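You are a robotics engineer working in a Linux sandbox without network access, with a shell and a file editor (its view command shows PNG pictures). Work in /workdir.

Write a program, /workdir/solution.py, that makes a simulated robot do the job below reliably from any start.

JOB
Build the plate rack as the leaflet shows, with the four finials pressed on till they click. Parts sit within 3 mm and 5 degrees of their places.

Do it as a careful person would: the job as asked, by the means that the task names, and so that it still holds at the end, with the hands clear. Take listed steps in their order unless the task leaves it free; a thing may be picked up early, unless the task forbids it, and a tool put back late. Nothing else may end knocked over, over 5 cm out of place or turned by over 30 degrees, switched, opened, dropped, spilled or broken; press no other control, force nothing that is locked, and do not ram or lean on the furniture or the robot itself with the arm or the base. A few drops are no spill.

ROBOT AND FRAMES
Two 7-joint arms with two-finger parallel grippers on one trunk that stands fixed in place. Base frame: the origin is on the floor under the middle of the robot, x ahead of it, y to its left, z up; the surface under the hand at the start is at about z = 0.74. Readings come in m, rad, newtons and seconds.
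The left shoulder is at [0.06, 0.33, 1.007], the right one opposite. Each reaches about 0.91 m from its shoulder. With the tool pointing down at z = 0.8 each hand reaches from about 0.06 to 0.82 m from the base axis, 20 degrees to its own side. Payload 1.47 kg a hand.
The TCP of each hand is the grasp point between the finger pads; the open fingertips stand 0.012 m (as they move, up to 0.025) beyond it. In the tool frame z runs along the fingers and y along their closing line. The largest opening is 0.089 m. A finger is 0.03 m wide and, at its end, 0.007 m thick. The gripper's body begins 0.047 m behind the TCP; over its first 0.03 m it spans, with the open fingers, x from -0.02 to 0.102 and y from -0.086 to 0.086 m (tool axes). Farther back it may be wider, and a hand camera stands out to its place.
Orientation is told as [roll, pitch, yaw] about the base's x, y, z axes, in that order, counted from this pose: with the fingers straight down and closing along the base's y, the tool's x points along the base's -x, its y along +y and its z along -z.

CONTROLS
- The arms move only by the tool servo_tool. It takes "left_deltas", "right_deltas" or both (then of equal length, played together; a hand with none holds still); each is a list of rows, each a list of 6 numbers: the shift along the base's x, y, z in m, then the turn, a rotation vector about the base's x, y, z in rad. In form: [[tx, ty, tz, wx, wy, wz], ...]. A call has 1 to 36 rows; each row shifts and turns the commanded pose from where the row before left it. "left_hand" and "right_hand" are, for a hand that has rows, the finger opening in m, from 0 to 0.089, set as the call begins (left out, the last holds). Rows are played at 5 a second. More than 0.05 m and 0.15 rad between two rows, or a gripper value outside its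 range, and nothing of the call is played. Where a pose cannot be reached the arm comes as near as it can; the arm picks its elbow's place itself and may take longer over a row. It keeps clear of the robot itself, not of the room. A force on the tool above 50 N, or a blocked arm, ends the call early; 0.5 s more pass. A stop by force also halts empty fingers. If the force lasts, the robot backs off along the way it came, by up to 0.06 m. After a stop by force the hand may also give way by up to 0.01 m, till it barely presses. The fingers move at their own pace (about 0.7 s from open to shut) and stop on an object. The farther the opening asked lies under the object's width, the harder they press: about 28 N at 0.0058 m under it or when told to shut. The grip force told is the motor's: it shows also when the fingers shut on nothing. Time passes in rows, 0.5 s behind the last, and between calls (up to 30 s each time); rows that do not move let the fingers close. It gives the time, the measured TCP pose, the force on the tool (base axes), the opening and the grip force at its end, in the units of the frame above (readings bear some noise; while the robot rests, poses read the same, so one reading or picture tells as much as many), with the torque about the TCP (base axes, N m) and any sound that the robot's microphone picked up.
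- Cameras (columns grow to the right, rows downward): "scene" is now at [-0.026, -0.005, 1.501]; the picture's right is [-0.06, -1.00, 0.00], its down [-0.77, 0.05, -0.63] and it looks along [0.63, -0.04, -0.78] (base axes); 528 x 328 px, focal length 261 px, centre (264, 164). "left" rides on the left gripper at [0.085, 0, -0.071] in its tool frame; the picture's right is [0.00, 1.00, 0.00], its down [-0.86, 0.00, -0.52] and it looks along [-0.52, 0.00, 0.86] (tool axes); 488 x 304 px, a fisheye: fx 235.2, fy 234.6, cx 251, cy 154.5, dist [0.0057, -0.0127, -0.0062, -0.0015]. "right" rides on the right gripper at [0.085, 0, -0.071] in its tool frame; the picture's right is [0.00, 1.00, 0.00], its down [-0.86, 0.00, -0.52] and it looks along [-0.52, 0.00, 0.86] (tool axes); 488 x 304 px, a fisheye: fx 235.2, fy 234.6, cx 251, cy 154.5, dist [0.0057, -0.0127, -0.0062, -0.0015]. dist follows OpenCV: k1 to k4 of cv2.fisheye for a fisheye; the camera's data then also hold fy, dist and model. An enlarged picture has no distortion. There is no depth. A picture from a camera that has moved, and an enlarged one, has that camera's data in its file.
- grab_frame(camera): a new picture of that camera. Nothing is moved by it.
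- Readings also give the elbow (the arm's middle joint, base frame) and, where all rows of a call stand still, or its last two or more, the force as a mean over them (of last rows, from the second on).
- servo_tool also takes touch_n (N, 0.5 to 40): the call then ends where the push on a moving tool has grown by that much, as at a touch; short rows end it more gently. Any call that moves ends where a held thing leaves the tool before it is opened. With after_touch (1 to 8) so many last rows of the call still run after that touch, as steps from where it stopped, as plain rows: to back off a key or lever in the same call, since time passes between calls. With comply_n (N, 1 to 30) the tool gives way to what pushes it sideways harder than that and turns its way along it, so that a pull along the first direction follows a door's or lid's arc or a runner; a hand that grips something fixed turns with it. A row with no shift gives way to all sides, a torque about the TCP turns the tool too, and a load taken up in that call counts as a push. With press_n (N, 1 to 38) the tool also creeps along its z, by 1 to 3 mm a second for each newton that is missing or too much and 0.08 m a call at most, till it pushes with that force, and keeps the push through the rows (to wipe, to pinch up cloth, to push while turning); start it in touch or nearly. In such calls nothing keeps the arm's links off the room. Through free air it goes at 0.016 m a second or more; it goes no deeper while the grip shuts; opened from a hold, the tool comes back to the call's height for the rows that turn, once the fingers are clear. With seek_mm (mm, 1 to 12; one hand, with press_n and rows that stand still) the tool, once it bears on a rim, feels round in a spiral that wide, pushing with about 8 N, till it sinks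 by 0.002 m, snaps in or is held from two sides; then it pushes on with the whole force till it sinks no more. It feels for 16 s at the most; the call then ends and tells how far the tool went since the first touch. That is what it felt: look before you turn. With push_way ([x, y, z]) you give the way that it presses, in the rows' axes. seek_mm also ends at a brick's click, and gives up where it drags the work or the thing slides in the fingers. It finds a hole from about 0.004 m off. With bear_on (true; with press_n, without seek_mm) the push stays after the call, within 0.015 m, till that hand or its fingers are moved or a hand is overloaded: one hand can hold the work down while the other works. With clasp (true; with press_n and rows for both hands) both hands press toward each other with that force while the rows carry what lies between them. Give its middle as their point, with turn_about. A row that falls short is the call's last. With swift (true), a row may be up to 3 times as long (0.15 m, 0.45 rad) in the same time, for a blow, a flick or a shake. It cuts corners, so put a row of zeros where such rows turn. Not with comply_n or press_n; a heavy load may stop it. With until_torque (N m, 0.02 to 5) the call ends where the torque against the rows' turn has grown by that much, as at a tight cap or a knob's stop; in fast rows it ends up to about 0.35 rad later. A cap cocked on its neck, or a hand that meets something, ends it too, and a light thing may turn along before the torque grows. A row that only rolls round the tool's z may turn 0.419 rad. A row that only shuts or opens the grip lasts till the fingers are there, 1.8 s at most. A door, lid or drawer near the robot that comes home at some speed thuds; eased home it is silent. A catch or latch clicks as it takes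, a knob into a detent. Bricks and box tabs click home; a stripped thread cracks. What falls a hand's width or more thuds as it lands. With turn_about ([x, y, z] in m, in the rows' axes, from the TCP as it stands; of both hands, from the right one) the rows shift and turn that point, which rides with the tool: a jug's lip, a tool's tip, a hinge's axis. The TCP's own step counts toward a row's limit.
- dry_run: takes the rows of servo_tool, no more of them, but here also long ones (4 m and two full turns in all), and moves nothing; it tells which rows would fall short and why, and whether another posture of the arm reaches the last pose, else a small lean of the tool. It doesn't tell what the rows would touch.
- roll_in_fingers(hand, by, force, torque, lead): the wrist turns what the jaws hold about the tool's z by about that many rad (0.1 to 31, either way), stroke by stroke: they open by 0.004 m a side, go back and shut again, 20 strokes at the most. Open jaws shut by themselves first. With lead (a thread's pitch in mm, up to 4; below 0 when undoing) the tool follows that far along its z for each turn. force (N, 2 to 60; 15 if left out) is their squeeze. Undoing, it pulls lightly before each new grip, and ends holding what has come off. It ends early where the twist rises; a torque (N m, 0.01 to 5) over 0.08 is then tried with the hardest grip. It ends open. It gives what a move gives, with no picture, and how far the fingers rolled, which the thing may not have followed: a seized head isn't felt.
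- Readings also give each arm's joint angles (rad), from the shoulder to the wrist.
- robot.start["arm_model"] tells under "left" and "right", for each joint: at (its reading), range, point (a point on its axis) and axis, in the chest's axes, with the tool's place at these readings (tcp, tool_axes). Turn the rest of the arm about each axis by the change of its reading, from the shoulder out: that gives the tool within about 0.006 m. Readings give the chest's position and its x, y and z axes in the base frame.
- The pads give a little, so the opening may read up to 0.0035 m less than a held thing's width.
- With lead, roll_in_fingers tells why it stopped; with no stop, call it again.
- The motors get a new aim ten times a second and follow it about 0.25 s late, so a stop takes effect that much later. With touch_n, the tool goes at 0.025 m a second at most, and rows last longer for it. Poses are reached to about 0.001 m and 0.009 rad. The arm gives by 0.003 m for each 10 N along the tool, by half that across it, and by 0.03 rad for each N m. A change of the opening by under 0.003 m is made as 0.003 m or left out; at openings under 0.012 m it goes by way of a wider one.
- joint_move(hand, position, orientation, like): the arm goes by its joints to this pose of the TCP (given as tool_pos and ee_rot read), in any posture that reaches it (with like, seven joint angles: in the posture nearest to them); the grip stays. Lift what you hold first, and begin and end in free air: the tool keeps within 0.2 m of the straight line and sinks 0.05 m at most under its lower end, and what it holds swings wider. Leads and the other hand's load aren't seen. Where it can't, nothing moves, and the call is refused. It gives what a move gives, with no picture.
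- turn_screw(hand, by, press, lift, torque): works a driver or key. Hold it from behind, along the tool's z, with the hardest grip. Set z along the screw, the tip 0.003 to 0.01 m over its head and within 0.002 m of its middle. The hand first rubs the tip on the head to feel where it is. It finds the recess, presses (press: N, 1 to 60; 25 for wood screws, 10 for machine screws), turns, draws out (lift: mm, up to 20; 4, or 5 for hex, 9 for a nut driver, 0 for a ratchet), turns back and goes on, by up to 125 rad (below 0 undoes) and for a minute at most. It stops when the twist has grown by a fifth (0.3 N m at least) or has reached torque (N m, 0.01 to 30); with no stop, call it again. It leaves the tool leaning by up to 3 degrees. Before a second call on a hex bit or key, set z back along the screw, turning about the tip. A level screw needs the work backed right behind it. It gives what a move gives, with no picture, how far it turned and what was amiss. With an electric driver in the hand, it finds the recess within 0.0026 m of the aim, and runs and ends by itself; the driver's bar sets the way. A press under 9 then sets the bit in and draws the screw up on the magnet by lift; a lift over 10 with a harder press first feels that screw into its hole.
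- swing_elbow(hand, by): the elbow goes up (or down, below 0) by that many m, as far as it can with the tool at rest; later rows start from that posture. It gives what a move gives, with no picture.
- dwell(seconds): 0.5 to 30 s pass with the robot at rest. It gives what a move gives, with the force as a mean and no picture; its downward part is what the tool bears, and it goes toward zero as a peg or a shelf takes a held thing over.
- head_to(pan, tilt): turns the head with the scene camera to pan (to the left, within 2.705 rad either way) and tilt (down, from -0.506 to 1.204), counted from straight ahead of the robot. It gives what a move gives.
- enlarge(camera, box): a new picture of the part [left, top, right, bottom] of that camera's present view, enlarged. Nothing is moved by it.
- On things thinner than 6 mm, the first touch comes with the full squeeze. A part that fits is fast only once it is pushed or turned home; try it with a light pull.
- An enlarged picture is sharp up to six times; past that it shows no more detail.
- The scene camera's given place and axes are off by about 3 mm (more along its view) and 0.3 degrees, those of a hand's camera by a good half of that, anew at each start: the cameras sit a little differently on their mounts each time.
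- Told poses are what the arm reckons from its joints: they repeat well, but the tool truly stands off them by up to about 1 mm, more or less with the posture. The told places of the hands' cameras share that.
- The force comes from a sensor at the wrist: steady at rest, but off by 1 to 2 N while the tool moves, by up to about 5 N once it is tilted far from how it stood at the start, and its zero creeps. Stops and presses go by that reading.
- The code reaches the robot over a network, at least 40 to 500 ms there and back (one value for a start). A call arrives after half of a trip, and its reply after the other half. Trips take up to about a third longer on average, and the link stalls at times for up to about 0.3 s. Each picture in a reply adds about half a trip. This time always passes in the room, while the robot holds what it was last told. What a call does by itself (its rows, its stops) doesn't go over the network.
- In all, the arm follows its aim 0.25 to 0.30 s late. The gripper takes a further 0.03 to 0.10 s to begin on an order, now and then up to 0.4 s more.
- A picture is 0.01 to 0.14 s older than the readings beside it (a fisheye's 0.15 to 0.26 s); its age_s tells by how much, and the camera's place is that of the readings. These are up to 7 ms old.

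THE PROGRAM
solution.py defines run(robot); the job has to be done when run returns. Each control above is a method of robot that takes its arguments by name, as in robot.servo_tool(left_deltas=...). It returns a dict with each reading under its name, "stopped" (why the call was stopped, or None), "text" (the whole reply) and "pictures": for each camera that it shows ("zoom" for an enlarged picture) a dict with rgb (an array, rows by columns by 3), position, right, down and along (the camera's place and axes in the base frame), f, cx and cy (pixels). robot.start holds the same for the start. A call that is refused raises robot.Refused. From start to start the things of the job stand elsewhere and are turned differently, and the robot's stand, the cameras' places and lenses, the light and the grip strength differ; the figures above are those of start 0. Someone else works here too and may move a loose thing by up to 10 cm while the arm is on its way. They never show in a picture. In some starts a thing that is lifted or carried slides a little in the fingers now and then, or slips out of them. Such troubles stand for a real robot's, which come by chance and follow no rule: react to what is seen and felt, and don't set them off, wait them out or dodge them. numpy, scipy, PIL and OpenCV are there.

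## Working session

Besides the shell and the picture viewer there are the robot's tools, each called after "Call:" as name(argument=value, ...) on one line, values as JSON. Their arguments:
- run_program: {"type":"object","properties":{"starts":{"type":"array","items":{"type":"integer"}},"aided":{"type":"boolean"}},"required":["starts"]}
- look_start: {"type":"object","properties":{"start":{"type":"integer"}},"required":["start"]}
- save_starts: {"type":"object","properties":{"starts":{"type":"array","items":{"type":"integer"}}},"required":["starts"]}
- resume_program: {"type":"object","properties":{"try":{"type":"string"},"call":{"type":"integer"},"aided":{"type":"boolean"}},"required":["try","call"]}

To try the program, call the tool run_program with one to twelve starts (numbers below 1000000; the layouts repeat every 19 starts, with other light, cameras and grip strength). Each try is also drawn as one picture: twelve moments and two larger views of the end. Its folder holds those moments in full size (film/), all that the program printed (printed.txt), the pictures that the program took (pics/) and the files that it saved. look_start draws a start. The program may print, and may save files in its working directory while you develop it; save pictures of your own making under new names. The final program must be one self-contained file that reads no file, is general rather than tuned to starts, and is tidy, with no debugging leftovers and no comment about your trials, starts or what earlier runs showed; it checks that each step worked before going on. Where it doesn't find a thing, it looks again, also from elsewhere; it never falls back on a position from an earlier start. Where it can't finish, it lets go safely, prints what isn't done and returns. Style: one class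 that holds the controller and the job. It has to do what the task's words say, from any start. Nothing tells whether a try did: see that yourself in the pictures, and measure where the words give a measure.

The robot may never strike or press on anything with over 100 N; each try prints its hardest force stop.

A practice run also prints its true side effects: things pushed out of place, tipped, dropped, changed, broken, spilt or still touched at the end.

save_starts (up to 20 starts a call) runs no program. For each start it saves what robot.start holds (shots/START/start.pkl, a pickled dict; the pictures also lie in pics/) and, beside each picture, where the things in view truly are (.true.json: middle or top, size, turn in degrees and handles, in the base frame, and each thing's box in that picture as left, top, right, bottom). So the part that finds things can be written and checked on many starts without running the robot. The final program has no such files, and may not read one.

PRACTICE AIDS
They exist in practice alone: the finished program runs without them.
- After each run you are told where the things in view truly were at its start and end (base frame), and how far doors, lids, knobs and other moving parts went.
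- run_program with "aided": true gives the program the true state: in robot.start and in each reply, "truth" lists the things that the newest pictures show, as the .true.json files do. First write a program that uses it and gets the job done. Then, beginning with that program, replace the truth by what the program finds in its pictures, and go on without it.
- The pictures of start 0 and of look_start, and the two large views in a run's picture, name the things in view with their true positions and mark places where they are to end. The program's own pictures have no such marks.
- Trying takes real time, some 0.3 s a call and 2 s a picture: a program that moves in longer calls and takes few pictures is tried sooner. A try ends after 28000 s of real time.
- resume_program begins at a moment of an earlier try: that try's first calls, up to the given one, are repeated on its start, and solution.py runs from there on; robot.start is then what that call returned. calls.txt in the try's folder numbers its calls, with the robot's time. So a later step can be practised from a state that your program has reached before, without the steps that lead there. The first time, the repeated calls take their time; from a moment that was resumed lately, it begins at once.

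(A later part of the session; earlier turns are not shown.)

```bash
cd /workdir; sed -n 1,330p src/f_job.py
```

```text
    # ------------------------------------------------------------------ getting ready

    def vantage(self, hand, point, off, away=0.28, least_tilt=0.1):
        """A tool pose from which the hand's camera looks at a point, or None."""
        for tilt in np.arange(least_tilt, 1.2, 0.1):
            tool = pose((0, 0, 0), tool_axes(bearing(hand, pose(point)) + off, tilt))
            eye = tool @ self.eye[hand]
            tool[:3, 3] = point - away * eye[:3, 2] - eye[:3, 3]
            if self.can_reach(hand, tool) and self.clearance(hand, tool, 0.089) > 0.025:
                return tool
        return None

    def calibrate(self):
        """Measures how the three cameras sit, from views of the base out of several directions."""
        base = self.base
        views = [self.look_at('scene', [base])]
        found = self.group([base], (0.004, 0.004, FIXED, FIXED, FIXED, 0.02))
        matches = self.fit(views, [found])
        for hand in ('right', 'left'):
            for offs in ((-1.0, -0.7, -0.4), (0.0,), (1.0, 0.7, 0.4)):
                tools = (self.vantage(hand, apply(base.pose, 0.022 * UP), off) for off in offs)
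                tool = next((tool for tool in tools if tool is not None), None)
                if tool is None:
                    continue
                self.travel(hand, tool, grip=0.089)
                view = self.look_at(hand, [base])
                found = self.group([base], (0.005, 0.005, 0.003, 0.005, 0.005, 0.01))
                seen = self.fit([view], [found])
                if found.quality < 0.6 or length(base.pose[:3, 3] - found.start[:3, 3]) > 0.015:
                    base.pose = found.start
                    raise RuntimeError('the base is not where it was seen')
                self.learn_colours(view)
                matches += seen
        base.pose = upright((*base.pose[:2, 3], TABLE), yaw_of(base.pose))
        found = self.group([base], (0.02, 0.02, 0.002, FIXED, FIXED, 0.05))
        mounts = dict(self.mount)
        for match in matches:
            match.group, match.trust = found, match.trust * (abs(match.miss) < 1.2) * 0.02
            match.view.pose = match.view.told @ twist(mounts[match.view.camera])
        for _ in range(4):
            self.adjust(matches, [found], mounts, MOUNT_DOUBT, np.inf)
        self.mount = mounts
        self.things = [base]
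        self.table = base.pose[2, 3]

    def learn_colours(self, view):
        """Notes how the table and the base's wood look to a hand's camera."""
        tints = self.tints(view.rgb)
        spots = [(x, y, 0.022) for x in PITCHES for y in (-0.02, 0, 0.02)]
        wood = np.median(sample(tints, project(view, apply(self.base.pose, [spots]))[0])[0], 0)
        lit = tints[tints[..., 2] > wood[2] - 1.0]
        table = np.median(lit[lit[:, 0] < np.percentile(lit[:, 0], 15) + 0.03], 0)
        self.palette.setdefault(view.camera, [table, wood[0] - table[0]])

    def make_room(self):
        """Slides the base to where both hands reach it, after clearing its way."""
        self.take_stock()
        self.site = self.choose_site()
        for part in self.all_of(*SLOTS, state='loose'):
            if self.in_the_way(part, part.pose, 0.018) or (
                    part.kind == 'finial' and not self.usable(part, part.pose)):
                self.shift_aside(part)
        shift = self.site[:3, 3] - self.base.pose[:3, 3]
        if length(shift) > 0.005:
            self.slide_base(shift)
        if length(self.site[:2, 3] - self.base.pose[:2, 3]) > 0.025:
            raise RuntimeError('the base did not slide to its site')
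        self.site = self.base.pose

    def slide_base(self, shift):
        """Hooks the fingertips into the base's holes and tows it along the table."""
        stand, was = self.tow_pose(shift), self.base.pose
        if stand is None:
            raise RuntimeError('no hand gets at the base')
        hand, hooked = stand
        self.travel(hand, raised(hooked, 0.05), grip=TOW_OPENING)
        views = [self.look_at(camera, [self.base], 0.02) for camera in (hand, 'scene')]
        if not self.refit(views, self.rack_group(0.004)):
            raise RuntimeError('the base is not where it was seen')
        hooked = self.base.pose @ inverse(was) @ hooked
        self.glide(hand, raised(hooked, 0.02), pace=0.012)
        if self.feel(hand, (raised(hooked, -0.004), 0.002), force=3.0) > 0.0075:
            raise RuntimeError('the fingers missed the holes of the base')
        self.move(hand, (raised(self.aim[hand], -0.001), 0.002))
        start = self.aim[hand]
        goal = pose(shift * (1 + 0.003 / length(shift))) @ start
        for _ in range(3):
            if self.feel(hand, (goal, 0.005), force=14.0) < 0.008:
                break
        moved = (self.tool(hand)[:3, 3] - start[:3, 3]) * (1, 1, 0)
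        self.shift_group(self.rack_group(), np.r_[self.base.pose[:3, :3].T @ moved, 0, 0, 0])
        self.ease(hand)
        self.move(hand, (raised(self.aim[hand], 0.012), 0.004))
        self.glide(hand, self.drawn_in(hand, raised(self.aim[hand], 0.05)), pace=0.012)
        views = [self.look_at(camera, [self.base], 0.02) for camera in (hand, 'scene')]
        if not self.refit(views, self.rack_group(0.006)):
            raise RuntimeError('the base did not follow the fingers')

    # ------------------------------------------------------------------ handling parts

    def pick(self, part, goal, plan, aside=False):
        """Checks a part from close by, takes it and lifts it."""
        for _ in range(3):
            hand, planned = plan.hand, self.levelled(part) @ plan.take
            self.travel(hand, raised(planned, 0.05), grip=plan.opening)
            self.check_part(hand, part)
            take = self.levelled(part) @ plan.take
            if apart(planned, take) < 0.006 and self.clearance(hand, take, plan.opening, [part]) > 0:
                break
            plan = self.plan(part, goal, aside)
            if plan is None:
                raise RuntimeError(f'a {part.kind} cannot be taken where it lies')
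        else:
            raise RuntimeError(f'a {part.kind} does not hold still')
        self.move(hand, (raised(take, 0.04), 0.01))
        if self.feel(hand, (raised(take, 0.006), 0.005), (take, 0.002), force=3.5) > 0.003:
            self.shunned.append((hand, take))
            part.margin = 0.004
            raise RuntimeError(f'the fingers met something on their way to a {part.kind}')
        if self.now['stopped']:
            self.move(hand, (raised(self.aim[hand], 0.0015), 0.002))
        self.set_grip(hand, 0.0)
        if abs(self.opening(hand) - plan.width) > 0.005:
            self.set_grip(hand, plan.opening)
            self.forget(part)
            raise RuntimeError(f'the fingers did not close on a {part.kind}')
        # Of the part's equivalent frames, the model keeps the one that is to meet the goal.
        part.pose, part.hand, part.width, part.slot = take @ plan.hold, hand, plan.width, None
        self.held, part.state, part.grip = part, 'held', self.centred(part, hand)
        part.margin = 0.0
        self.glide(hand, raised(self.aim[hand], 0.035), pace=0.012)

    def check_part(self, hand, part):
        """Measures a loose part from above."""
        views = [self.look_at(hand, [part], 0.03)]
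        if part.kind in BOARDS or off_kilter(part):
            views.append(self.look_at('scene', [part], 0.03))
        if self.refit(views, self.loose_group(part)) is False:
            self.forget(part)
            raise RuntimeError(f'a {part.kind} is not where it was seen')

    def centred(self, part, hand):
        """A part's pose in the tool's frame once the jaws have closed on it."""
        grip = inverse(self.tool(hand)) @ part.pose
        axis = grip[:3, 0 if part.kind in BOARDS else 2]
        square = Rotation.align_vectors([axis * (1, 0, 1)], [axis])[0].as_matrix()
        pads = pose(fingertip(part.width) * UP)
        grip = pads @ pose(rotation=square) @ inverse(pads) @ grip
        return pose((0, -solids(part.kind, grip)[0][0][1, 3], 0)) @ grip

    def set_down(self, spot):
        """Leaves the held part on the table and takes the hand off it."""
        part, hand = self.held, self.held.hand
        self.travel(hand, raised(spot @ inverse(part.grip), 0.025))
        self.measure_hold(SURE_HOLD, SLID_HOLD)
        down = spot @ inverse(part.grip)
        self.travel(hand, raised(down, 0.02))
        self.feel(hand, (raised(down, 0.008), 0.005), (raised(down, -0.006), 0.002), force=2.5)
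        self.let_go(hand, part.width + 0.01)
        part.pose = spot
        part.pose = self.levelled(part)
        back = self.aim[hand] @ pose(-0.025 * UP)
        self.glide(hand, back, self.drawn_in(hand, raised(back, 0.03)), pace=0.012)
        self.check_part(hand, part)

    def shift_aside(self, part, shun=None):
        """Moves a part to a free place from which it can be used. Returns if there was a way."""
        if self.any_take(part):
            for spot in self.free_spots(part, shun):
                plan = self.plan(part, spot, aside=True)
                if plan and self.usable(part, spot):
                    self.pick(part, spot, plan, aside=True)
                    self.set_down(spot)
                    return True
        return False

    def put_away(self):
        """Leaves the held part on the nearest free place that its grip allows."""
        part = self.held
        grip = SimpleNamespace(pose=inverse(part.grip), width=part.width)
        for spot in self.free_spots(part):
            give = self.stance(part.hand, part, raised(spot, 0.005), grip, 0.03)
            if give:
                part.grip = inverse(give[1]) @ raised(spot, 0.005)
                return self.set_down(spot)
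        raise RuntimeError(f'there is no free place for the {part.kind}')

    def dig_out(self, part):
        """Frees a part that no hand can take: moves a loose thing from beside it, or pushes it out."""
        known = self.things
        others = [thing for thing in known if thing.state in ('loose', 'stored') and thing is not part]
        self.things = [thing for thing in known if not any(thing is other for other in others)]
        take = self.any_take(part)
        self.things = known

        def clear(points, margin):
            gaps = [min(distance(points, solid).min() for solid in solids(other.kind, other.pose))
                    for other in others]
            return any(gaps[k] < margin and self.shift_aside(others[k], centre_of(part))
                       for k in np.argsort(gaps)[:4])

        if take and clear(np.concatenate([apply(raised(take[1], h), self.hand_skin(take[2])[0])
                                          for h in (0, 0.03)]), 0.01):
            return
        if self.is_on_rack(part) and self.poke(part):
            return
        if not self.nudge(part) and not clear(self.part_skin(part.kind, part.pose), 0.07):
            raise RuntimeError(f'no hand gets at a {part.kind}')

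    def poke(self, part):
        """Pushes a part inside the rack with a spare dowel. Returns if there was a way."""
        spares = self.all_of('dowel', state='loose') + self.all_of('dowel', state='stored')
        for spare in (spare for spare in spares if spare is not part and not off_kilter(spare)):
            goal = raised(self.base.pose, 0.025)
            plan = self.plan(spare, goal, aside=True)
            if plan:
                self.pick(spare, goal, plan, aside=True)
                moved = self.nudge(part)
                self.put_away()
                return moved
        return False

    def nudge(self, part):
        """Pushes a part toward the open with the probe. Returns if there was a way."""
        way = self.nudge_way(part)
        if way:
            hand, tool, sink, stroke = way
            self.travel(hand, raised(tool, 0.012), grip=0.0)
            self.feel(hand, (raised(tool, -sink), 0.002), force=5.0)
            left = self.feel(hand, (pose(stroke) @ self.aim[hand], 0.005), force=7.0)
            self.move(hand, (pose(0.006 * (UP - unit(stroke))) @ self.aim[hand], 0.003))
            part.pose = pose(stroke - left * unit(stroke)) @ part.pose
            self.withdraw()
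            self.forget(part)
        return way is not None

    def place_of(self, part):
        return self.base.pose @ pose(part.slot)

    def seating(self):
        """The tool pose that has the held part in its place."""
        return self.place_of(self.held) @ inverse(self.held.grip)

    def measure_hold(self, *doubts):
        """Fits the held part and the rack in the same pictures. Returns if both were found."""
        part, hand = self.held, self.held.hand
        if part.kind in BOARDS:
            close = self.look_at(hand, [part])
        else:
            close = self.look(hand, corners((part.pose, np.array([0.06, 0.06, 0.001]), True)))
        views = [close, self.look_at('scene', self.rack() + [part], 0.0)]
        pads = self.tool(hand) @ pose((fingertip(part.width) - 0.005) * UP)
        for slide, swing, doubt, need in doubts:
            poses = [(thing, thing.pose) for thing in self.things]
            rack = self.rack_group(doubt)
            hold = self.group([part], (slide, 0.0004, slide, 0.004, swing, 0.004), pads)
            self.fit(views, [rack, hold])
            if (rack.quality > 0.5 or rack.count < 40) and (hold.quality >= need or hold.count < 12):
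                part.grip = inverse(self.tool(hand)) @ part.pose
                return True
            for thing, frame in poses:
                thing.pose = frame
        return False

    def showing_pose(self, over):
        """A tool pose near another, at which the held part's foot is seen against the bare table."""
        part, hand = self.held, self.held.hand
        for away in (0.05, 0.07, 0.1, 0.14, 0.19):
            tools = [pose(away * turn(angle * UP)[:, 0]) @ over for angle in np.arange(12) * np.pi / 6]
            for tool in sorted(tools, key=lambda tool: apart(tool, self.aim[hand])):
                foot, eye = (tool @ part.grip)[:3, 3], (tool @ self.eye[hand])[:3, 3]
                sight = foot + np.linspace(0, 0.2, 20)[:, None] * unit(foot - eye)
                if (self.can_reach(hand, tool) and self.gap(sight, skip=[part]) > 0.015
                        and self.clearance(hand, tool, part.width, [part]) > 0.01):
                    return tool
        return over

    def align(self):
        """Holds the part just over its slot. Returns the tool pose that seats it."""
        part, hand = self.held, self.held.hand
        above = ENTRY[part.kind] + 0.009

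        def over(extra):
            if not reachable(hand, raised(self.seating(), above)):
                raise RuntimeError(f'the hand cannot hold the {part.kind} over its place')
            return raised(self.seating(), above + extra)

        def measure(*doubts):
            if not self.measure_hold(*doubts):
                raise RuntimeError(f'the {part.kind} in the hand and the rack cannot be made out')

        # A dowel's foot does not show against the rail, so its hold is measured beside the rack.
        for _ in range(4 * (part.kind == 'dowel')):
            self.travel(hand, self.showing_pose(over(0.005)))
            measure(SHOWN_HOLD, SLID_HOLD)
            if lean_of(part.pose) < 0.03:
                break
        self.travel(hand, over(0.005))
        for _ in range(5):
            measure(*(KNOWN_HOLDS if part.kind == 'dowel' else (SURE_HOLD, SLID_HOLD)))
            level = self.tool(hand)[2, 3] - self.seating()[2, 3]
            off = untwist(inverse(self.tool(hand)) @ raised(self.seating(), level))
            if length(off[:3]) > 0.008 or length(off[3:]) > 0.06:
                self.travel(hand, over(0.005))
                continue
            self.glide(hand, over(0.0), pace=0.01)
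            if length(off[:3]) < 0.004 and length(off[3:]) < 0.03:
                way = self.place_of(part)[:3, 3] - part.pose[:3, 3]
                return pose(self.tool(hand)[:3, 3] + way, self.seating()[:3, :3])
        raise RuntimeError(f'the {part.kind} does not come to rest over its place')

    def insert(self, slot):
        """Lowers the held part into its slot, lets it go there and presses it home."""
        part, hand = self.held, self.held.hand
        part.slot = slot
        for _ in range(4):
            seated = self.align()
            over = self.aim[hand]
            lifts = np.arange(0, ENTRY[part.kind], 0.0005)
            early = next((lift for lift in lifts
                          if self.clearance(hand, raised(seated, lift), part.width, [part]) > 0.0012), None)
            if early is None:
                raise RuntimeError(f'the fingers are in the way of the {part.kind}')
            if self.lower(seated, early):
                break
            self.glide(hand, over, pace=0.008)
        else:
            raise RuntimeError(f'the {part.kind} does not go into its place')
        self.let_go(hand, part.width + 0.009)
```

```bash
cd /workdir; sed -n 331,640p src/f_job.py
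```

```text
        proud = (ENTRY['dowel'] - 0.003) * (part.kind == 'dowel')
        part.pose, part.state = raised(self.place_of(part), proud), 'started'
        # The hand rises until the fingers could shut over the part.
        for lift in np.arange(0.025, 0.2, 0.005):
            clear = self.drawn_in(hand, raised(self.aim[hand], lift))
            if self.clearance(hand, clear, 0.0) > 0.006:
                break
        self.move(hand, (raised(self.aim[hand], 0.008), 0.004), (clear, 0.015))
        if part.kind == 'dowel' or (part.kind == 'finial' and not self.clicked):
            self.press_home(part)
        self.check_seat(part)

    def height_of(self, part):
        """How far the highest end of a part stands over its place."""
        place = self.place_of(part)
        ends = [(x, 0, 0) for x in (PITCHES[0], PITCHES[-1])] if part.kind in BOARDS else [(0, 0, 0)]
        return abs(apply(part.pose, ends)[:, 2] - place[2, 3]).max()

    def check_seat(self, part):
        """Counts a part as built if the pictures show it in its place."""
        views = [self.look_at(camera, [part], 0.04) for camera in (self.working, 'scene')]
        self.refit(views, self.rack_group(0.001))
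        doubt = FIXED if part.kind == 'dowel' else 0.003
        if self.refit(views, self.seat_group(part, doubt), 0.4) is False or self.height_of(part) > 0.003:
            raise RuntimeError(f'the {part.kind} does not sit in its place')
        part.pose, part.state = self.place_of(part), 'built'

    def finish(self, part):
        """Looks again at a part whose seating went wrong, and presses it home if it is in its slot."""
        views = self.scout(centre_of(part), 0.17 if part.kind in BOARDS else 0.1)
        doubt = 0.015 if part.kind == 'dowel' else 0.005
        if not self.refit(views, self.seat_group(part, doubt), 0.6):
            return self.forget(part)
        if part.kind in BOARDS and self.height_of(part) > 0.003:
            part.state = 'loose'
            return None
        if part.kind in TURNED:
            part.drag = 30.0
            self.press_home(part)
        part.pose, part.state = self.place_of(part), 'built'
        return None

    def press_home(self, part):
        """Presses a turned part into its place. A dowel pauses on its way, to be steered."""
        for leave in (0.055, 0.019):
            if part.kind == 'dowel' and self.height_of(part) > leave + 0.006:
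                self.tamp(part, leave)
        for _ in range(4):
            self.tamp(part)
            short = part.pose[2, 3] - self.place_of(part)[2, 3]
            if short < 0.0025 or (part.kind == 'finial' and self.clicked):
                return
            if part.kind != 'dowel' or not 0.009 < short < 0.018:
                break
            part.drag = min(part.drag + 5, 30)
            self.straighten(part)
        raise RuntimeError(f'the {part.kind} does not go down')

    def sway_of(self, part):
        """How far the top of a dowel that hangs in the rail stands off the axis of its holes."""
        views = [self.look_at(camera, [part], 0.04) for camera in (self.working, 'scene')]
        self.refit(views, self.rack_group(0.001))
        hinge, hanging = raised(self.place_of(part), 0.107), part.pose
        self.refit(views, self.group([part], (0.0003, 0.0003, 0.002, 0.03, 0.03, FIXED), hinge), 0.55)
        lean, part.pose = axis_of(part) * (1, 1, 0), hanging
        sway = lean * (self.height_of(part) + 0.008)
        return sway * (0.0005 < length(sway) < 0.004)

    def straighten(self, part):
        """Pinches a dowel's top from two sides, so that its foot swings over the base's hole."""
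        for spin in (-2, 2):
            tools = ((hand, twins('dowel', part.pose, bearing(hand, part.pose))[spin] @ grip.pose)
                     for grip in grips('dowel') if grip.usual for hand in SIDE)
            for hand, tool in tools:
                if reachable(hand, raised(tool, 0.03)) and self.clearance(hand, tool, 0.02, [part]) > 0:
                    self.travel(hand, raised(tool, 0.03), grip=0.02)
                    self.feel(hand, (tool, 0.004), force=3.0)
                    self.set_grip(hand, 0.0)
                    self.set_grip(hand, 0.02)
                    self.glide(hand, raised(tool, 0.03), pace=0.01)
                    break

    def lower(self, seated, early):
        """Feels the held part onto the rack and pushes it down. Returns if it has gone in."""
        part, hand = self.held, self.held.hand
        entry, free = ENTRY[part.kind], self.force(hand)

        def depth():
            return seated[2, 3] + entry - self.tool(hand)[2, 3]

        legs = [(raised(seated, entry + 0.005), 0.004), (raised(seated, entry - 0.005), 0.002)]
        if part.kind in ('post', 'rail', 'strip'):
            legs += [(raised(seated, early + 0.004), 0.005), (raised(seated, early - 0.003), 0.002)]
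        self.feel(hand, *legs, force=4.0)
        self.clicked = False
        if part.kind == 'finial':
            self.push(hand, raised(seated, -0.002), 17, free)
            self.ease(hand)
            return depth() > 0.002
        # Only a part that a light push has got into the mouth of its hole may be pushed hard.
        if depth() < 0.004:
            self.push(hand, raised(seated, entry - 0.005), 5, free)
        entered = depth() > (0.0013 if part.kind in TURNED else 0.004)
        if entered and part.kind == 'dowel':
            self.push(hand, raised(seated, entry - 0.013), 27, free)
            self.push(hand, raised(seated, early), 8, free, 0.024)
        elif entered and depth() < entry - early - 0.002:
            self.push(hand, raised(seated, early), 16, free)
        self.ease(hand)
        # A dowel that has entered is never drawn back, for it would lift the rail.
        return entered if part.kind == 'dowel' else depth() > entry - early - 0.003

    def push(self, hand, goal, force, free, stride=0.005):
        """Pushes straight down to a goal, till it clicks or needs more than that force."""
        sunk = 0.0
        for _ in range(36):
            tool, load = self.tool(hand), self.force(hand) - free
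            left = tool[2, 3] - goal[2, 3]
            if left < 0.0008 or load[2] > force or self.clicked:
                return
            # The arm gives sideways under load; this keeps the fingertips on their line.
            wanted = pose(0.0003 * load * (1, 1, 0)) @ raised(goal, left)
            straight = wanted @ inverse(tool) @ self.aim[hand]
            step = min(left + 0.0005, max(2 * sunk, 0.003), stride)
            if self.move(hand, (squared(raised(straight, -step)), max(0.002, step / 5))):
                return
            sunk = tool[2, 3] - self.tool(hand)[2, 3]

    def ease(self, hand):
        """Takes the push off the tool without moving it."""
        if length(self.tool(hand)[:3, 3] - self.aim[hand][:3, 3]) > 0.002:
            self.move(hand, (self.tool(hand), 0.004))

    def tamp(self, part, leave=0.0):
        """Presses on a part's top with the shut fingers until it is that much over its place."""
        place = self.place_of(part)
        top = apply(place, (TURNED[part.kind][-1, 1] + leave) * UP)
        proud = max(part.pose[2, 3] - place[2, 3] - leave, 0.0)
        ways = sorted(itertools.product(SIDE, (0, 0.1, 0.2, 0.35, 0.5, 0.65), (0, -0.6, 0.6)),
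                      key=lambda way: way[1] + 0.6 * (way[0] != self.working))
        for hand, tilt, off in ways:
            axes = tool_axes(bearing(hand, place) + off, tilt)
            edge = -0.0135 if tilt and part.kind == 'dowel' else 0.0
            down = pose(top - axes @ (edge, 0, fingertip(0)), axes)
            over = raised(down, proud + 0.006)
            if (self.can_reach(hand, over) and stretch(hand, over) < 0.62
                    and self.clearance(hand, raised(down, 0.004), 0.0, [part]) > 0.002):
                break
        else:
            raise RuntimeError(f'no hand can press on the {part.kind}')
        self.travel(hand, over, grip=0.0)
        sway = self.sway_of(part) if part.kind == 'dowel' and proud + leave < 0.08 else np.zeros(3)
        free, self.clicked = self.force(hand), False
        self.feel(hand, (down, 0.004), force=3.0)
        down = raised(self.tool(hand), down[2, 3] - self.tool(hand)[2, 3])
        limit = 40 if leave else part.drag + 10
        # The fingers take the top along once it slides under them.
        if sway.any():
            self.push(hand, raised(self.tool(hand), -0.0018), limit, free)
        self.push(hand, pose(-sway) @ raised(down, -0.002 * (not leave)), limit, free, 0.012 if leave else 0.005)
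        if leave:
            part.drag = np.clip(self.force(hand)[2] - free[2], 10, 30)
        short = self.tool(hand)[2, 3] - down[2, 3]
        self.ease(hand)
        self.move(hand, (raised(down, 0.012 + short), 0.006))
        part.pose = raised(self.place_of(part), leave + short)

    # ------------------------------------------------------------------ the job

    def open_slots(self, kind):
        filled = [part.slot for part in self.all_of(kind, state='built')]
        return [slot for slot in SLOTS[kind] if slot not in filled]

    def best_way(self, part):
        """The cheapest plan that takes a part, as it lies, to an open slot: (plan, slot) or None."""
        askew = abs(roll_of(part.pose)) > 0.2 if part.kind in BOARDS else off_kilter(part)
        if askew and part.kind not in ('post', 'dowel'):
            return None
        slots = sorted(self.open_slots(part.kind), key=lambda slot: (slot[1], slot[0]))
        ways = ((self.plan(part, self.base.pose @ pose(slot)), slot) for slot in slots)
        ways = (way for way in ways if way[0])
        return min(ways, key=lambda way: way[0].cost, default=None) if part.kind == 'finial' else next(ways, None)

    def is_on_rack(self, part):
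        points = self.part_skin(part.kind, part.pose) * (1, 1, 0) + self.table * UP
        return distance(points, solids('base', self.base.pose)[0]).min() < 0.002

    def add_part(self, kind):
        """Takes the handiest part of a kind to an open slot, or does what that needs first."""
        if self.held is not None:
            return self.insert(self.held.slot)
        self.take_stock()
        for part in self.all_of(*SLOTS, state='started'):
            return self.finish(part)
        if length(self.site[:2, 3] - self.base.pose[:2, 3]) > 0.025:
            return self.make_room()
        self.site = self.base.pose

        def rank(part):
            if kind in ('post', 'dowel'):
                return not self.is_on_rack(part), part.state == 'stored', part.pose[:2, 3] @ (1, 0.2)
            way = self.best_way(part)
            return not self.is_on_rack(part), way[0].cost if way else np.inf

        parts = sorted((part for part in self.all_of(kind) if part.state != 'built'), key=rank)
        if not parts:
            self.lost.discard(kind)
            raise RuntimeError(f'a {kind} is nowhere to be seen')
        for part in parts:
            way = self.best_way(part)
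            if way:
                self.pick(part, self.base.pose @ pose(way[1]), way[0])
                return self.insert(way[1])
            if self.shift_aside(part):
                return None
            if self.is_on_rack(part):
                break
        return self.dig_out(parts[0])

    def withdraw(self):
        """Frees the working hand and takes it up, over anything that may stand about unseen."""
        hand = self.working
        if hand is None:
            return
        self.aim[hand] = self.tool(hand)
        if self.held is None and 0.003 < self.opening(hand) < 0.03:
            self.set_grip(hand, self.opening(hand) + 0.004)
        high = self.drawn_in(hand, raised(self.aim[hand], max(self.table + HEADROOM - self.aim[hand][2, 3], 0.03)))
        try:
            way = self.route(hand, high)
        except RuntimeError:
            back = self.aim[hand] @ pose(-0.1 * UP)
            self.feel(hand, (back, 0.005), (raised(back, high[2, 3] - back[2, 3]), 0.005), force=6.0)
        else:
            self.move(hand, *[(step, 0.012) for step in way], rest=2)
        self.aim[hand] = self.tool(hand)

    def recover(self):
        """Looks at the table anew after a failed step. A held part gets one more try."""
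        self.withdraw()
        self.survey()
        if self.held is not None and (self.held.slot is None or self.unrest):
            self.put_away()

    def persist(self, step, tries=6):
        """Does a step; if it fails, recovers and does it again, in ever more varied ways."""
        for attempt in range(tries):
            self.unrest = 0.4 * max(0, attempt - 1)
            try:
                if attempt:
                    self.recover()
                return step()
            except self.troubles as trouble:
                print(f'Trouble: {trouble}.')
        raise RuntimeError('the same step failed again and again')

    def get_ready(self):
        if self.base is None:
            self.survey()
        self.calibrate()

    def assemble(self):
        for kind, slots in SLOTS.items():
            for _ in range(2 * len(slots) + 16):
                if self.open_slots(kind):
                    self.persist(lambda: self.add_part(kind))
            if self.open_slots(kind):
                raise RuntimeError(f'a {kind} cannot be brought to its place')
        self.use(None)

    def lay_down(self):
        """Lowers a held part straight down until it rests, and lets go of it."""
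        if self.held is not None:
            hand, start = self.held.hand, self.aim[self.held.hand]
            fall = lowest(self.held.kind, self.held.pose) - self.table
            self.feel(hand, (raised(start, -fall - 0.005), 0.005), force=3.0)
            self.let_go(hand, self.held.width + 0.01)
            self.move(hand, (start, 0.012))

    def give_up(self, trouble):
        """Tells what is left to do, and ends with empty hands at the sides."""
        left = ', '.join(f'{kind} x {len(self.open_slots(kind))}' for kind in SLOTS if self.open_slots(kind))
        print(f'The rack is not finished: {trouble}. Still to be fitted: {left or "nothing"}.')
        self.unrest = 1.0
        for step in (self.recover, self.lay_down, lambda: self.use(None)):
            try:
                step()
            except self.troubles as more:
                print(f'Trouble: {more}.')

    def build(self):
        try:
            for hand in ('right', 'left'):
                self.unfold(hand)
            self.call('head_to', pan=0.0, tilt=0.87)
            self.call('dwell', seconds=0.5)
            for step in (self.get_ready, self.survey, self.make_room):
                self.persist(step)
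            self.assemble()
            print('The rack is built.')
        except self.troubles as trouble:
            self.give_up(trouble)


def run(robot):
    RackBuilder(robot).build()
```

```bash
cd /workdir; cat src/d_stray.py; cat src/z_dev.py; cat inject5.py
```

```text
    # ------------------------------------------------------------------ finding parts that fell

    def expected(self, view):
        """What the model puts at each pixel: its depth, and the name of its colour."""
        size = np.array(view.rgb.shape[1::-1])
        pixels = np.stack(np.meshgrid(*map(np.arange, size)), -1)
        far = apply(view.pose, 2 * np.dstack([(pixels - view.centre) / view.f, np.ones(size[::-1])]))
        share, colour = np.zeros(size[::-1]), np.full(size[::-1], 'table', 'U6')
        bodies = [(solid, 'hand') for solid in view.screens]
        # The leaflet's print is masked, but not its foot, against which parts come to rest.
        bodies += [(solid, COLOUR[thing.kind]) for thing in self.things for solid in
                   solids(thing.kind, thing.pose @ pose(0.06 * UP * (thing.kind == 'leaflet')))]
        for solid, name in bodies:
            grow = {'hand': 0.003, 'paper': 0.02}.get(name, 0.001)
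            ends = project(view, corners((solid[0], solid[1] + grow, False)))[0]
            ends = np.clip(ends, 0, size).astype(int)
            box = np.s_[ends[:, 1].min():ends[:, 1].max() + 2, ends[:, 0].min():ends[:, 0].max() + 2]
            nearness = crossing(far[box], view.pose[:3, 3], solid, grow)
            colour[box][nearness > share[box]] = name
            share[box] = np.maximum(share[box], nearness)
        return 2 * (1 - share) * ~np.isin(colour, ('hand', 'paper')), colour

    def clues(self, view, kind):
        """The view with only those edges and colours that speak for an unknown part of a kind."""
        depth, colour = self.expected(view)
        edge = self.edge_points(view, self.things)
        along = edge.normals[:, ::-1] * (1, -1) * 16 * edge.unit[:, None]
        unknown = np.ones(depth.shape, np.uint8)
        cv2.polylines(unknown, np.stack([edge.pixels - along / 2, edge.pixels + along / 2], 1).astype(np.int32),
                      False, 0, 5)
        masks, own = self.colours(view.rgb, view.camera), COLOUR[kind]
        other = masks['table'] | masks['paper'] | masks['orange' if own == 'wood' else 'wood']
        hue = np.where(masks[own], np.where(colour == own, 0.2, 1.0), -1.0 * other)
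        self.edge_maps(view, 1)
        return SimpleNamespace(pose=view.pose, f=view.f, centre=view.centre, depth=depth,
                               hue=blur(hue, 2), maps={0: view.maps[0] * unknown * (depth > 0)})

    @staticmethod
    def pixels_of(clue, points):
        """The rows and columns of points in a view, and which of them nothing hides."""
        pixels, depth = project(clue, points)
        inside = np.clip(pixels + 0.5, 0, np.array(clue.depth.shape[::-1]) - 1)
        at = inside[..., 1].astype(int), inside[..., 0].astype(int)
        return at, (inside == pixels + 0.5).all(-1) & (depth < clue.depth[at] + 0.004)

    def likeness(self, clues, kind, middles, axes, blurred):
        """How well sticks with these middles and axes (length, width, thickness) suit the clues."""
        if kind in BOARDS:
            half = np.array(BOARDS[kind][0]) / 2
            along = np.linspace(-0.95, 0.95, 12) * half[0]
        else:
            along = np.linspace(-0.9, 0.9, 10) * middle_of(kind)[2]
            radius = np.interp(along + middle_of(kind)[2], *TURNED[kind].T[::-1])
        line = middles[:, None] + along[:, None] * axes[:, None, 0]
        height = line[..., 2] - self.table
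        over_base = distance(middles * (1, 1, 0) + self.table * UP, solids('base', self.base.pose)[0]) < 0.01
        score = 40 * np.minimum(height.min(1) - 0.004, 0) - np.where(over_base, 0.7, 2) * height.mean(1)
        for clue in clues:
            side = np.cross(axes[:, 0], middles - clue.pose[:3, 3])
            side /= length(side)[:, None]
            if kind in BOARDS:
                radius = (abs(np.einsum('nij,nj->ni', axes, side)) @ half)[:, None]
            normal = project(clue, middles + 0.001 * side)[0] - project(clue, middles)[0]
            direction = np.round(np.arctan2(normal[:, 1], normal[:, 0]) * 12 / np.pi).astype(int) % 12
            scale = clue.f / length(middles[0] - clue.pose[:3, 3])
            maps = self.edge_maps(clue, int(2 ** np.clip(np.round(np.log2(blurred * scale)), 0, 4)))
            edges = []
            for sign in (1, -1):
                at, shown = self.pixels_of(clue, line + sign * radius[..., None] * side[:, None])
                edges.append(maps[(direction[:, None], *at)] * shown / 255)
            at, shown = self.pixels_of(clue, line)
            merit = np.minimum(*edges) + np.mean(edges, 0) + clue.hue[at] - 0.5
            score += (merit * shown).mean(1) / len(clues)
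        return score

    def stray_poses(self, clues, kind, spot, radius):
        """The likeliest poses of an unknown part of a kind that lies or stands near a spot."""
        points = self.random.uniform((-radius, -radius, 0.003), (radius, radius, 0.22), (360000, 3))
        points += (*spot[:2], self.table)
        points = points[self.table_top[cell_of(points)]]
        promise = np.zeros(len(points))
        for clue in clues:
            at, shown = self.pixels_of(clue, points)
            promise += shown * (clue.hue + blur(clue.maps[0].max(0), 5) / 128 - 0.5)[at]
        seeds = np.repeat(points[np.argsort(-promise)[:3000]], 20, 0)
        lying = self.random.normal(size=seeds.shape)
        lying[:, 2] *= self.random.random(len(seeds)) ** 2
        ways = np.where(self.random.random((len(seeds), 1)) < 0.1, UP, lying / length(lying)[:, None])
        reach = half_length(kind)
        tries = np.c_[seeds + reach * ways * self.random.uniform(-1, 1, (len(seeds), 1)), ways,
                      self.random.normal(size=seeds.shape) * 0.3 + UP]
        if kind == 'dowel':
            # Wood on wood gives little promise, so the base's top is tried all over.
            flat = self.random.uniform(-1, 1, (30000, 6)) * (0.14, 0.07, 0, 1, 1, 0) + (0, 0, 0.0284, 0, 0, 0)
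            tries = np.r_[tries, np.c_[apply(self.base.pose, flat[:, :3]), flat[:, 3:], tries[:30000, 6:]]]
        for blurred, keep in ((0.007, 600), (0.005, 300), (0.004, 150), (0.003, 80), (0.002, 40), (0.001, 40)):
            ways = tries[:, 3:6] / length(tries[:, 3:6])[:, None]
            across = np.cross(tries[:, 6:], ways)
            across /= length(across)[:, None]
            axes = np.stack([ways, across, np.cross(ways, across)], 1)
            score = self.likeness(clues, kind, tries[:, :3], axes, blurred)
            order = np.argsort(-score)
            places = np.unique(np.round(tries[order, :3] / (3 * blurred)), axis=0, return_index=True)[1]
            best = order[np.sort(places)[:keep]]
            found = [(tries[k, :3], axes[k]) for k in best if score[k] > 0.1]
            parents = np.repeat(np.c_[tries[best, :3], ways[best], axes[best, 2]], 12000 // keep, 0)
            noise = self.random.normal(size=parents.shape) * np.repeat((0.6, 0.7 / reach, 100), 3)
            noise[:, :3] += 2 * self.random.normal(size=(len(noise), 1)) * parents[:, 3:6]
            tries = parents + blurred * noise * self.random.random((len(noise), 1))
        return found

    def has_its_colour(self, clues, part):
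        """Whether the views show a part's material where it is thought to be."""
        reach = half_length(part.kind) * axis_of(part)
        line = centre_of(part) + np.linspace(-0.85, 0.85, 24)[:, None] * reach
        hues = []
        for clue in clues:
            at, shown = self.pixels_of(clue, line)
            hues += list(clue.hue[at][shown])
        return sum(hue > 0.1 for hue in hues) > 0.4 * len(hues)

    def find_stray(self, views, kind, spot, radius, need):
        """An unknown part of a kind that at least two of the views show, or None."""
        tried, found, known = [], [], self.things
        clues = [self.clues(view, kind) for view in views]
        for middle, axes in self.stray_poses(clues, kind, spot, radius):
            if len(tried) == 3 or any(length(middle - other) < 0.02 for other in tried):
                continue
            tried.append(middle)
            if kind in BOARDS:
                turns = [axes.T @ turn([roll, 0, 0]) for roll in (0, -0.6, 0.6, np.pi / 2)]
                sigma = (0.006, 0.003, 0.003, 0.15, 0.02, 0.02)
            elif kind == 'finial':
                turns = [np.eye(3)] + [turn(yaw * UP) @ turn([0, np.pi / 2, 0])
                                       for yaw in np.arange(8) * np.pi / 4]
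                sigma = (0.002, 0.002, 0.002, 0.15, 0.15, FIXED)
            else:
                turns = [axes[[1, 2, 0]].T @ turn([flip, 0, 0]) for flip in (0, np.pi)]
                sigma = (0.002, 0.002, 0.005, 0.03, 0.03, FIXED)
            guesses = [[thing_at(kind, pose(middle, axes) @ pose(-middle_of(kind)))] for axes in turns]
            found.append(self.adopt(views, guesses, sigma, need, pose(middle_of(kind))))
            self.things = known
        found = [group for group in found if group and group.support >= 2
                 and self.has_its_colour(clues, group.things[0])
                 and lowest(kind, group.things[0].pose) > self.table - 0.008]
        return max(found, key=lambda group: group.quality).things[0] if found else None

    def settle(self, part, views):
        """Corrects the pose of a part that was found, by what it must be resting on."""
        kind = part.kind
        if part.pose[2, 2] < 0 and kind in REVERSIBLE:
            part.pose = part.pose @ flip_of(kind)
        if kind == 'finial' and lean_of(part.pose) < 0.6:
            part.pose = pose(centre_of(part) - middle_of(kind))
        if lowest(kind, part.pose) < self.table + 0.004:
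            part.pose = raised(part.pose, self.table - lowest(kind, part.pose))
        if kind in ('post', 'dowel') and abs(axis_of(part)[2]) < 0.3:
            self.lay_flat(part, views)
        for slot in self.open_slots(kind):
            place = self.base.pose @ pose(slot)
            off = apply(inverse(place), centre_of(part)) - middle_of(kind)
            if kind in BOARDS:
                skew = abs(wrap(yaw_of(part.pose) - yaw_of(place), np.pi))
                is_in = length(off[:2]) < 0.004 and off[2] < 0.002 and skew < 0.03
            else:
                depth = ENTRY[kind] + (0.003 if kind == 'dowel' else -0.003)
                is_in = length(off[:2]) < 0.008 and off[2] < depth
            if is_in and off[2] > -0.005 and lean_of(part.pose) < 0.08:
                part.pose, part.state, part.slot = raised(place, off[2]), 'started', slot

    def lay_flat(self, part, views):
        """Takes a nearly level peg to lie on the table or the base, if the views agree as well."""
        found, axis, middle = part.pose, axis_of(part), centre_of(part)
        free = self.loose_group(part)
        self.fit(views, [free], search=False)
        level = Rotation.align_vectors([axis * (1, 1, 0)], [axis])[0].as_matrix()
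        flat = pose(middle, level) @ pose(-middle) @ found
        on_base = (abs(apply(inverse(self.base.pose), middle)[:2]) < (0.145, 0.072)).all()
        part.pose = raised(flat, self.table + 0.022 * on_base - lowest(part.kind, flat))
        slid = self.group([part], (0.006, 0.006, FIXED, FIXED, FIXED, 0.08), pose(centre_of(part)))
        if not (self.refit(views, slid, 0.85 * free.quality) and self.fits(part, part.pose)):
            part.pose = found

    def scout(self, spot, radius):
        """Views of the ground round a spot: one by the head, and two from hands held high."""
        points = corners((pose(spot), np.array([radius, radius, 0.02]), True))
        self.use(None)
        views = [self.look('scene', points)]
        hands = sorted(SIDE, key=lambda hand: -length(spot - SHOULDER[hand]))
        along = apply(inverse(self.base.pose), spot)[0]
        for off, hand in itertools.product((0, 0.9, -0.9), hands):
            point, tilt = spot, 0.1
            if self.is_caged(spot):
                # The rails hide the base from all sides but straight above.
                shift = 0.06 * SIDE[hand] * np.sign(self.base.pose[1, 0])
                point, tilt = apply(self.base.pose, (along + shift, 0, 0.03)), 0.55
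            tools = (self.vantage(hand, point, off, away, tilt) for away in np.arange(0.26, 0.6, 0.03))
            tool = next((t for t in tools if t is not None and t[2, 3] > self.table + HEADROOM), None)
            if tool is not None and len(views) < 3:
                self.use(hand)
                self.move(hand, *[(step, 0.04) for step in self.route(hand, tool, 0.089)], grip=0.089, rest=3)
                self.aim[hand] = self.tool(hand)
                views.append(self.look(hand, points))
        self.refit(views, self.rack_group(), 0.6)
        return views

    def likely_spots(self, kind):
        """Where a part was last seen, stray patches of its colour, hidden places, then everywhere."""
        top = self.top
        spots = [self.last_seen[kind][:3, 3]] if kind in self.last_seen else []
        spots += [self.base.pose[:3, 3]] * bool(self.all_of('rail', state='built'))
        spots += [blob.mean(0) for blob in self.blobs(top, getattr(top, COLOUR[kind]), 0.0001, 0.02)][:3]
        spots += [self.along_sight(top, thing.pose[:3, 3] + 0.1 * UP, self.table)
                  for thing in self.all_of('holder', 'base')]
        spots += [(self.table_edge + x, y) for y in (0.18, -0.18, 0.52, -0.52) for x in (0.14, 0.48)]
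        spots = np.array([(*spot[:2], self.table + 0.02) for spot in spots])
        return [spot for k, spot in enumerate(spots) if k < 2 or (length(spots[:k] - spot) > 0.07).all()]

    def find_seated(self, views):
        """Looks for a dowel that has fallen right into its slot. Returns if there is one."""
        for slot in SLOTS['dowel']:
            if not any(part.slot == slot for part in self.all_of('dowel')):
                part = thing_at('dowel', self.base.pose @ pose(slot), 'started')
                self.things.append(part)
                group = self.seat_group(part, 0.005)
                if self.refit(views, group, 0.65) and group.support >= 2:
                    part.slot = slot
                    return True
                self.things.pop()
        return False

    def hunt(self, kind):
        """Searches the table for a missing part, and measures it. Returns if it was found."""
        for spot in self.likely_spots(kind):
            views = self.scout(spot, 0.2)
            if kind == 'dowel' and self.find_seated(views):
                return True
            part = self.find_stray(views, kind, spot, 0.25, 0.55)
            if part is not None:
                spot, radius = centre_of(part), 0.17 if kind in BOARDS else 0.04 + middle_of(kind)[2]
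                views = self.scout(spot, radius)
                part = self.find_stray(views, kind, spot, radius, 0.65)
            if part is not None:
                self.things.append(part)
                self.settle(part, views)
                return True
        return False

    def take_stock(self):
        """Hunts for the missing parts; one that is not found waits until its turn has come."""
        for kind, slots in SLOTS.items():
            while len(self.all_of(kind)) < len(slots) and kind not in self.lost:
                if not self.hunt(kind):
                    self.lost.add(kind)


# ---- development tracing (not part of the final program)
import time as _time, traceback as _tb, os as _os, pickle as _pk
np.set_printoptions(precision=4, suppress=True, linewidth=200)
_log = open('trace.txt', 'w', buffering=1)
_depth = [0]; _PICKLE = True
_npic = [0]
def _f(a):
    if isinstance(a, SimpleNamespace):
        if hasattr(a, 'kind'): return f"{a.kind}@{_f(a.pose)}"
        if hasattr(a, 'take'): return f"plan({a.hand} c={a.cost:.2f} o={a.opening:.3f} w={a.width:.3f} take={_f(a.take)})"
        return 'ns'
    if isinstance(a, np.ndarray) and a.shape == (4, 4):
        p = ' '.join(f'{x:.4f}' for x in a[:3, 3])
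        if a[2, 2] < -0.05: return f"[{p} h{np.degrees(heading_of(a)):.1f} t{np.degrees(np.arctan2(a[2,0],-a[2,2])):.1f}]"
        return f"[{p} y{np.degrees(yaw_of(a)):.1f} l{np.degrees(lean_of(a)):.1f}]"
    if isinstance(a, (float, np.floating)): return f'{a:.4f}'
    if isinstance(a, (tuple, list)): return '(' + ','.join(map(_f, a)) + ')'
    return str(a) if isinstance(a, (str, int, np.ndarray, type(None))) else type(a).__name__
def _say(s): _log.write('  ' * _depth[0] + s + '\n')
def _trace(name):
    old = getattr(RackBuilder, name)
    def new(self, *a, **k):
        _say(f"{name} {' '.join(map(_f, a))} t={self.now['time']:.0f}")
        if name in ("add_part", "recover") and _depth[0] == 0 and _PICKLE:
            _pk.dump({k: v for k, v in self.__dict__.items() if k not in ('robot', 'skins')}, open(f'st{_ncall[0]:03d}.pkl', 'wb'))
        _depth[0] += 1
        try: r = old(self, *a, **k)
        finally: _depth[0] -= 1
        if r is not None: _say(f'  ={_f(r)}')
        if name in ('survey', 'calibrate'):
            _say('  things ' + ' '.join(_f(t) for t in self.things if t.state == 'loose' or t.kind in ('base', 'holder')))
        if name == 'calibrate': _say(f"  table {self.table:.4f} mounts { {c: (m * 1000).round(1).tolist() for c, m in self.mount.items()} }")
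        return r
    setattr(RackBuilder, name, new)
for _n in _TRACE:
    if hasattr(RackBuilder, _n): _trace(_n)
_call = RackBuilder.call
_ncall = [0]
def _call2(self, control, **k):
    r = _call(self, control, **k)
    h = 'left' if 'left_deltas' in k else 'right' if 'right_deltas' in k else None
    if h:
        extra = [l for l in r['text'].split('\n') if any(w in l for w in ('reach', 'click', 'thud', 'ound'))]
        _say(f"#{_ncall[0]} {h[0]} n{len(k[h + '_deltas'])} {'T%.1f' % k['touch_n'] if 'touch_n' in k else ''} {_f(self.tool(h))} F{self.force(h)} o{self.opening(h)} j{np.round(self.now[h + '_joint angles'][:5], 1).tolist()} {(r['stopped'] or '').replace('stopped in row','STOP').replace(' hand): the force on the tool changed by as much as was asked','touch').split(';')[0]} {' '.join(extra)[:200]}")
    return r
RackBuilder.call = _call2
_fit = RackBuilder.fit
def _fit2(self, views, groups, *a, **k):
    ms = _fit(self, views, groups, *a, **k)
    tag = ''
    if len(views) <= 3:
        ims = []
        for v in views:
            im = np.clip(v.rgb, 0, 255).astype(np.uint8).copy()
            for m in ms:
                if m.view is v:
                    for u, ok in zip(project(v, apply(m.group.frame, m.local))[0], m.trust * (abs(m.miss) < 1.2)):
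                        cv2.circle(im, (int(u[0] * 16), int(u[1] * 16)), 14, (0, 0, 255) if ok > 0.5 else (255, 0, 0), -1, cv2.LINE_AA, 4)
            ims.append(np.pad(im, ((0, 488 - im.shape[0]), (0, 0), (0, 0))))
        _npic[0] += 1; tag = f'ov{_npic[0]:03d}'
        cv2.imwrite(tag + '.jpg', np.hstack(ims)[..., ::-1], [cv2.IMWRITE_JPEG_QUALITY, 88])
    _say(f"fit {tag} " + ' | '.join(f"{g.things[0].kind} q{g.quality:.2f} n{g.count} d{(untwist(inverse(g.start) @ g.frame) * 1000).round(1)}" for g in groups))
    return ms
RackBuilder.fit = _fit2
_stray = RackBuilder.find_stray
def _stray2(self, views, *a):
    if _PICKLE:
        vs = [SimpleNamespace(**{**vars(v), 'maps': {}, 'rgb': np.clip(v.rgb + .5, 0, 255).astype(np.uint8)}) for v in views]
        _pk.dump((vs, a, _seen, {k: v for k, v in self.__dict__.items() if k not in ('robot', 'skins', 'top', 'lens', 'now', 'bare')}), open(f'fs{_ncall[0]:04d}.pkl', 'wb'))
    return _stray(self, views, *a)
RackBuilder.find_stray = _stray2
_seen = []
_words = set()
def _truth(t):
    m = np.array(t.get('centre') or (0, 0, 0), float)
    if not any(n == t.get('name') and length(m - p) < 0.003 and abs(t['tilt'] - a) < 2 for n, p, a in _seen):
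        _seen.append((t.get('name'), m, t['tilt']))
        _say(f"TRUTH {t['name'].split()[-1]} {m} y{t['yaw']:.0f} t{t['tilt']} {t['foot_top_z']}")
class _Robot:
    def __init__(s, r): s._r = r; s.start = r.start; s.Refused = r.Refused
    def __getattr__(s, n):
        f = getattr(s._r, n)
        def g(**k):
            _ncall[0] += 1
            r = f(**k)
            for i, t in enumerate(r.get('truth') or []):
                _truth(t)
            for l in r.get('text', '').split('\n'):
                if 'heard' in l: _say('SOUND ' + l)
                w = l.split(':')[0]
                if w not in _words and len(w) < 40: _words.add(w); _say('WORD ' + l[:150])
            return r
        return g
_run = run
def run(robot):
    t = _time.time()
    try: _run(_Robot(robot))
    except Exception:
        _say(_tb.format_exc()); print(_tb.format_exc()[-160:])
    print('real', round(_time.time() - t), 'cpu', round(_time.process_time()), 'MB', __import__('resource').getrusage(0).ru_maxrss // 1024)
_print = print
def print(*a):
    s = ' '.join(map(str, a)); _say('PRINT ' + s); _print(s.replace('Trouble: ', '')[:160])

_align, _assemble = RackBuilder.align, RackBuilder.assemble
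def _align2(S):
    part = S.held
    if not hasattr(S, '_rng'):
        S._rng = r = np.random.default_rng(int(S.lens['scene']['rgb'].sum()) % 100000)
        S._todo = {('finial', k): r.choice(['hover', 'off', 'in'], p=[.25, .4, .35]) for k in range(4)}
    how = S._todo.pop((part.kind, len(S.all_of(part.kind, state='built')) + 4 - len(SLOTS['finial'])), None)
    r = S._rng
    for _ in range(100 * bool(how)):
        tool = S.seating()
        if how == 'in':
            tool = pose(apply(S.base.pose, (r.uniform(-.1, .1), r.uniform(-.02, .02), 0.15)) - S.place_of(part)[:3, 3]) @ tool
        else:
            tool = pose((*r.normal(size=2) * {'hover': .003, 'off': .012}[how], r.uniform(.018, {'hover': .025, 'off': .045}[how]))) @ tool
        if S.can_reach(part.hand, tool) and S.room(part.hand, tool, part.width + 0.014) > 0.003:
            S.travel(part.hand, tool)
            S.held = None; S.forget(part)
            _say(f'INJECT {how} {_f(part)}')
            S.move(part.hand, grip=part.width + 0.014, rest=3)
            S.move(part.hand, (S.drawn_in(part.hand, raised(tool, 0.03)), 0.01))
            raise RuntimeError(f'INJ {how} {part.kind}')
    return _align(S)
RackBuilder.align = _align2
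_persist = RackBuilder.persist
RackBuilder.persist = lambda S, step: _persist(S, step, 5)
def _assemble2(S):
    for _ in range(4):
        try: return _assemble(S)
        except RuntimeError as e:
            kind = next(k for k in SLOTS if S.open_slots(k)); print('GAVE UP', kind, e); _say('GAVEUP')
            if kind in ('post', 'rail') or S.held: return
            S.recover()
            rest = [p for p in S.all_of(kind) if p.state != 'built']
            if len(S.all_of(kind)) == len(SLOTS[kind]): S.forget(max(rest, key=lambda p: (S.is_on_rack(p), off_kilter(p))))
            SLOTS[kind].remove(S.open_slots(kind)[-1])
RackBuilder.assemble = _assemble2
```

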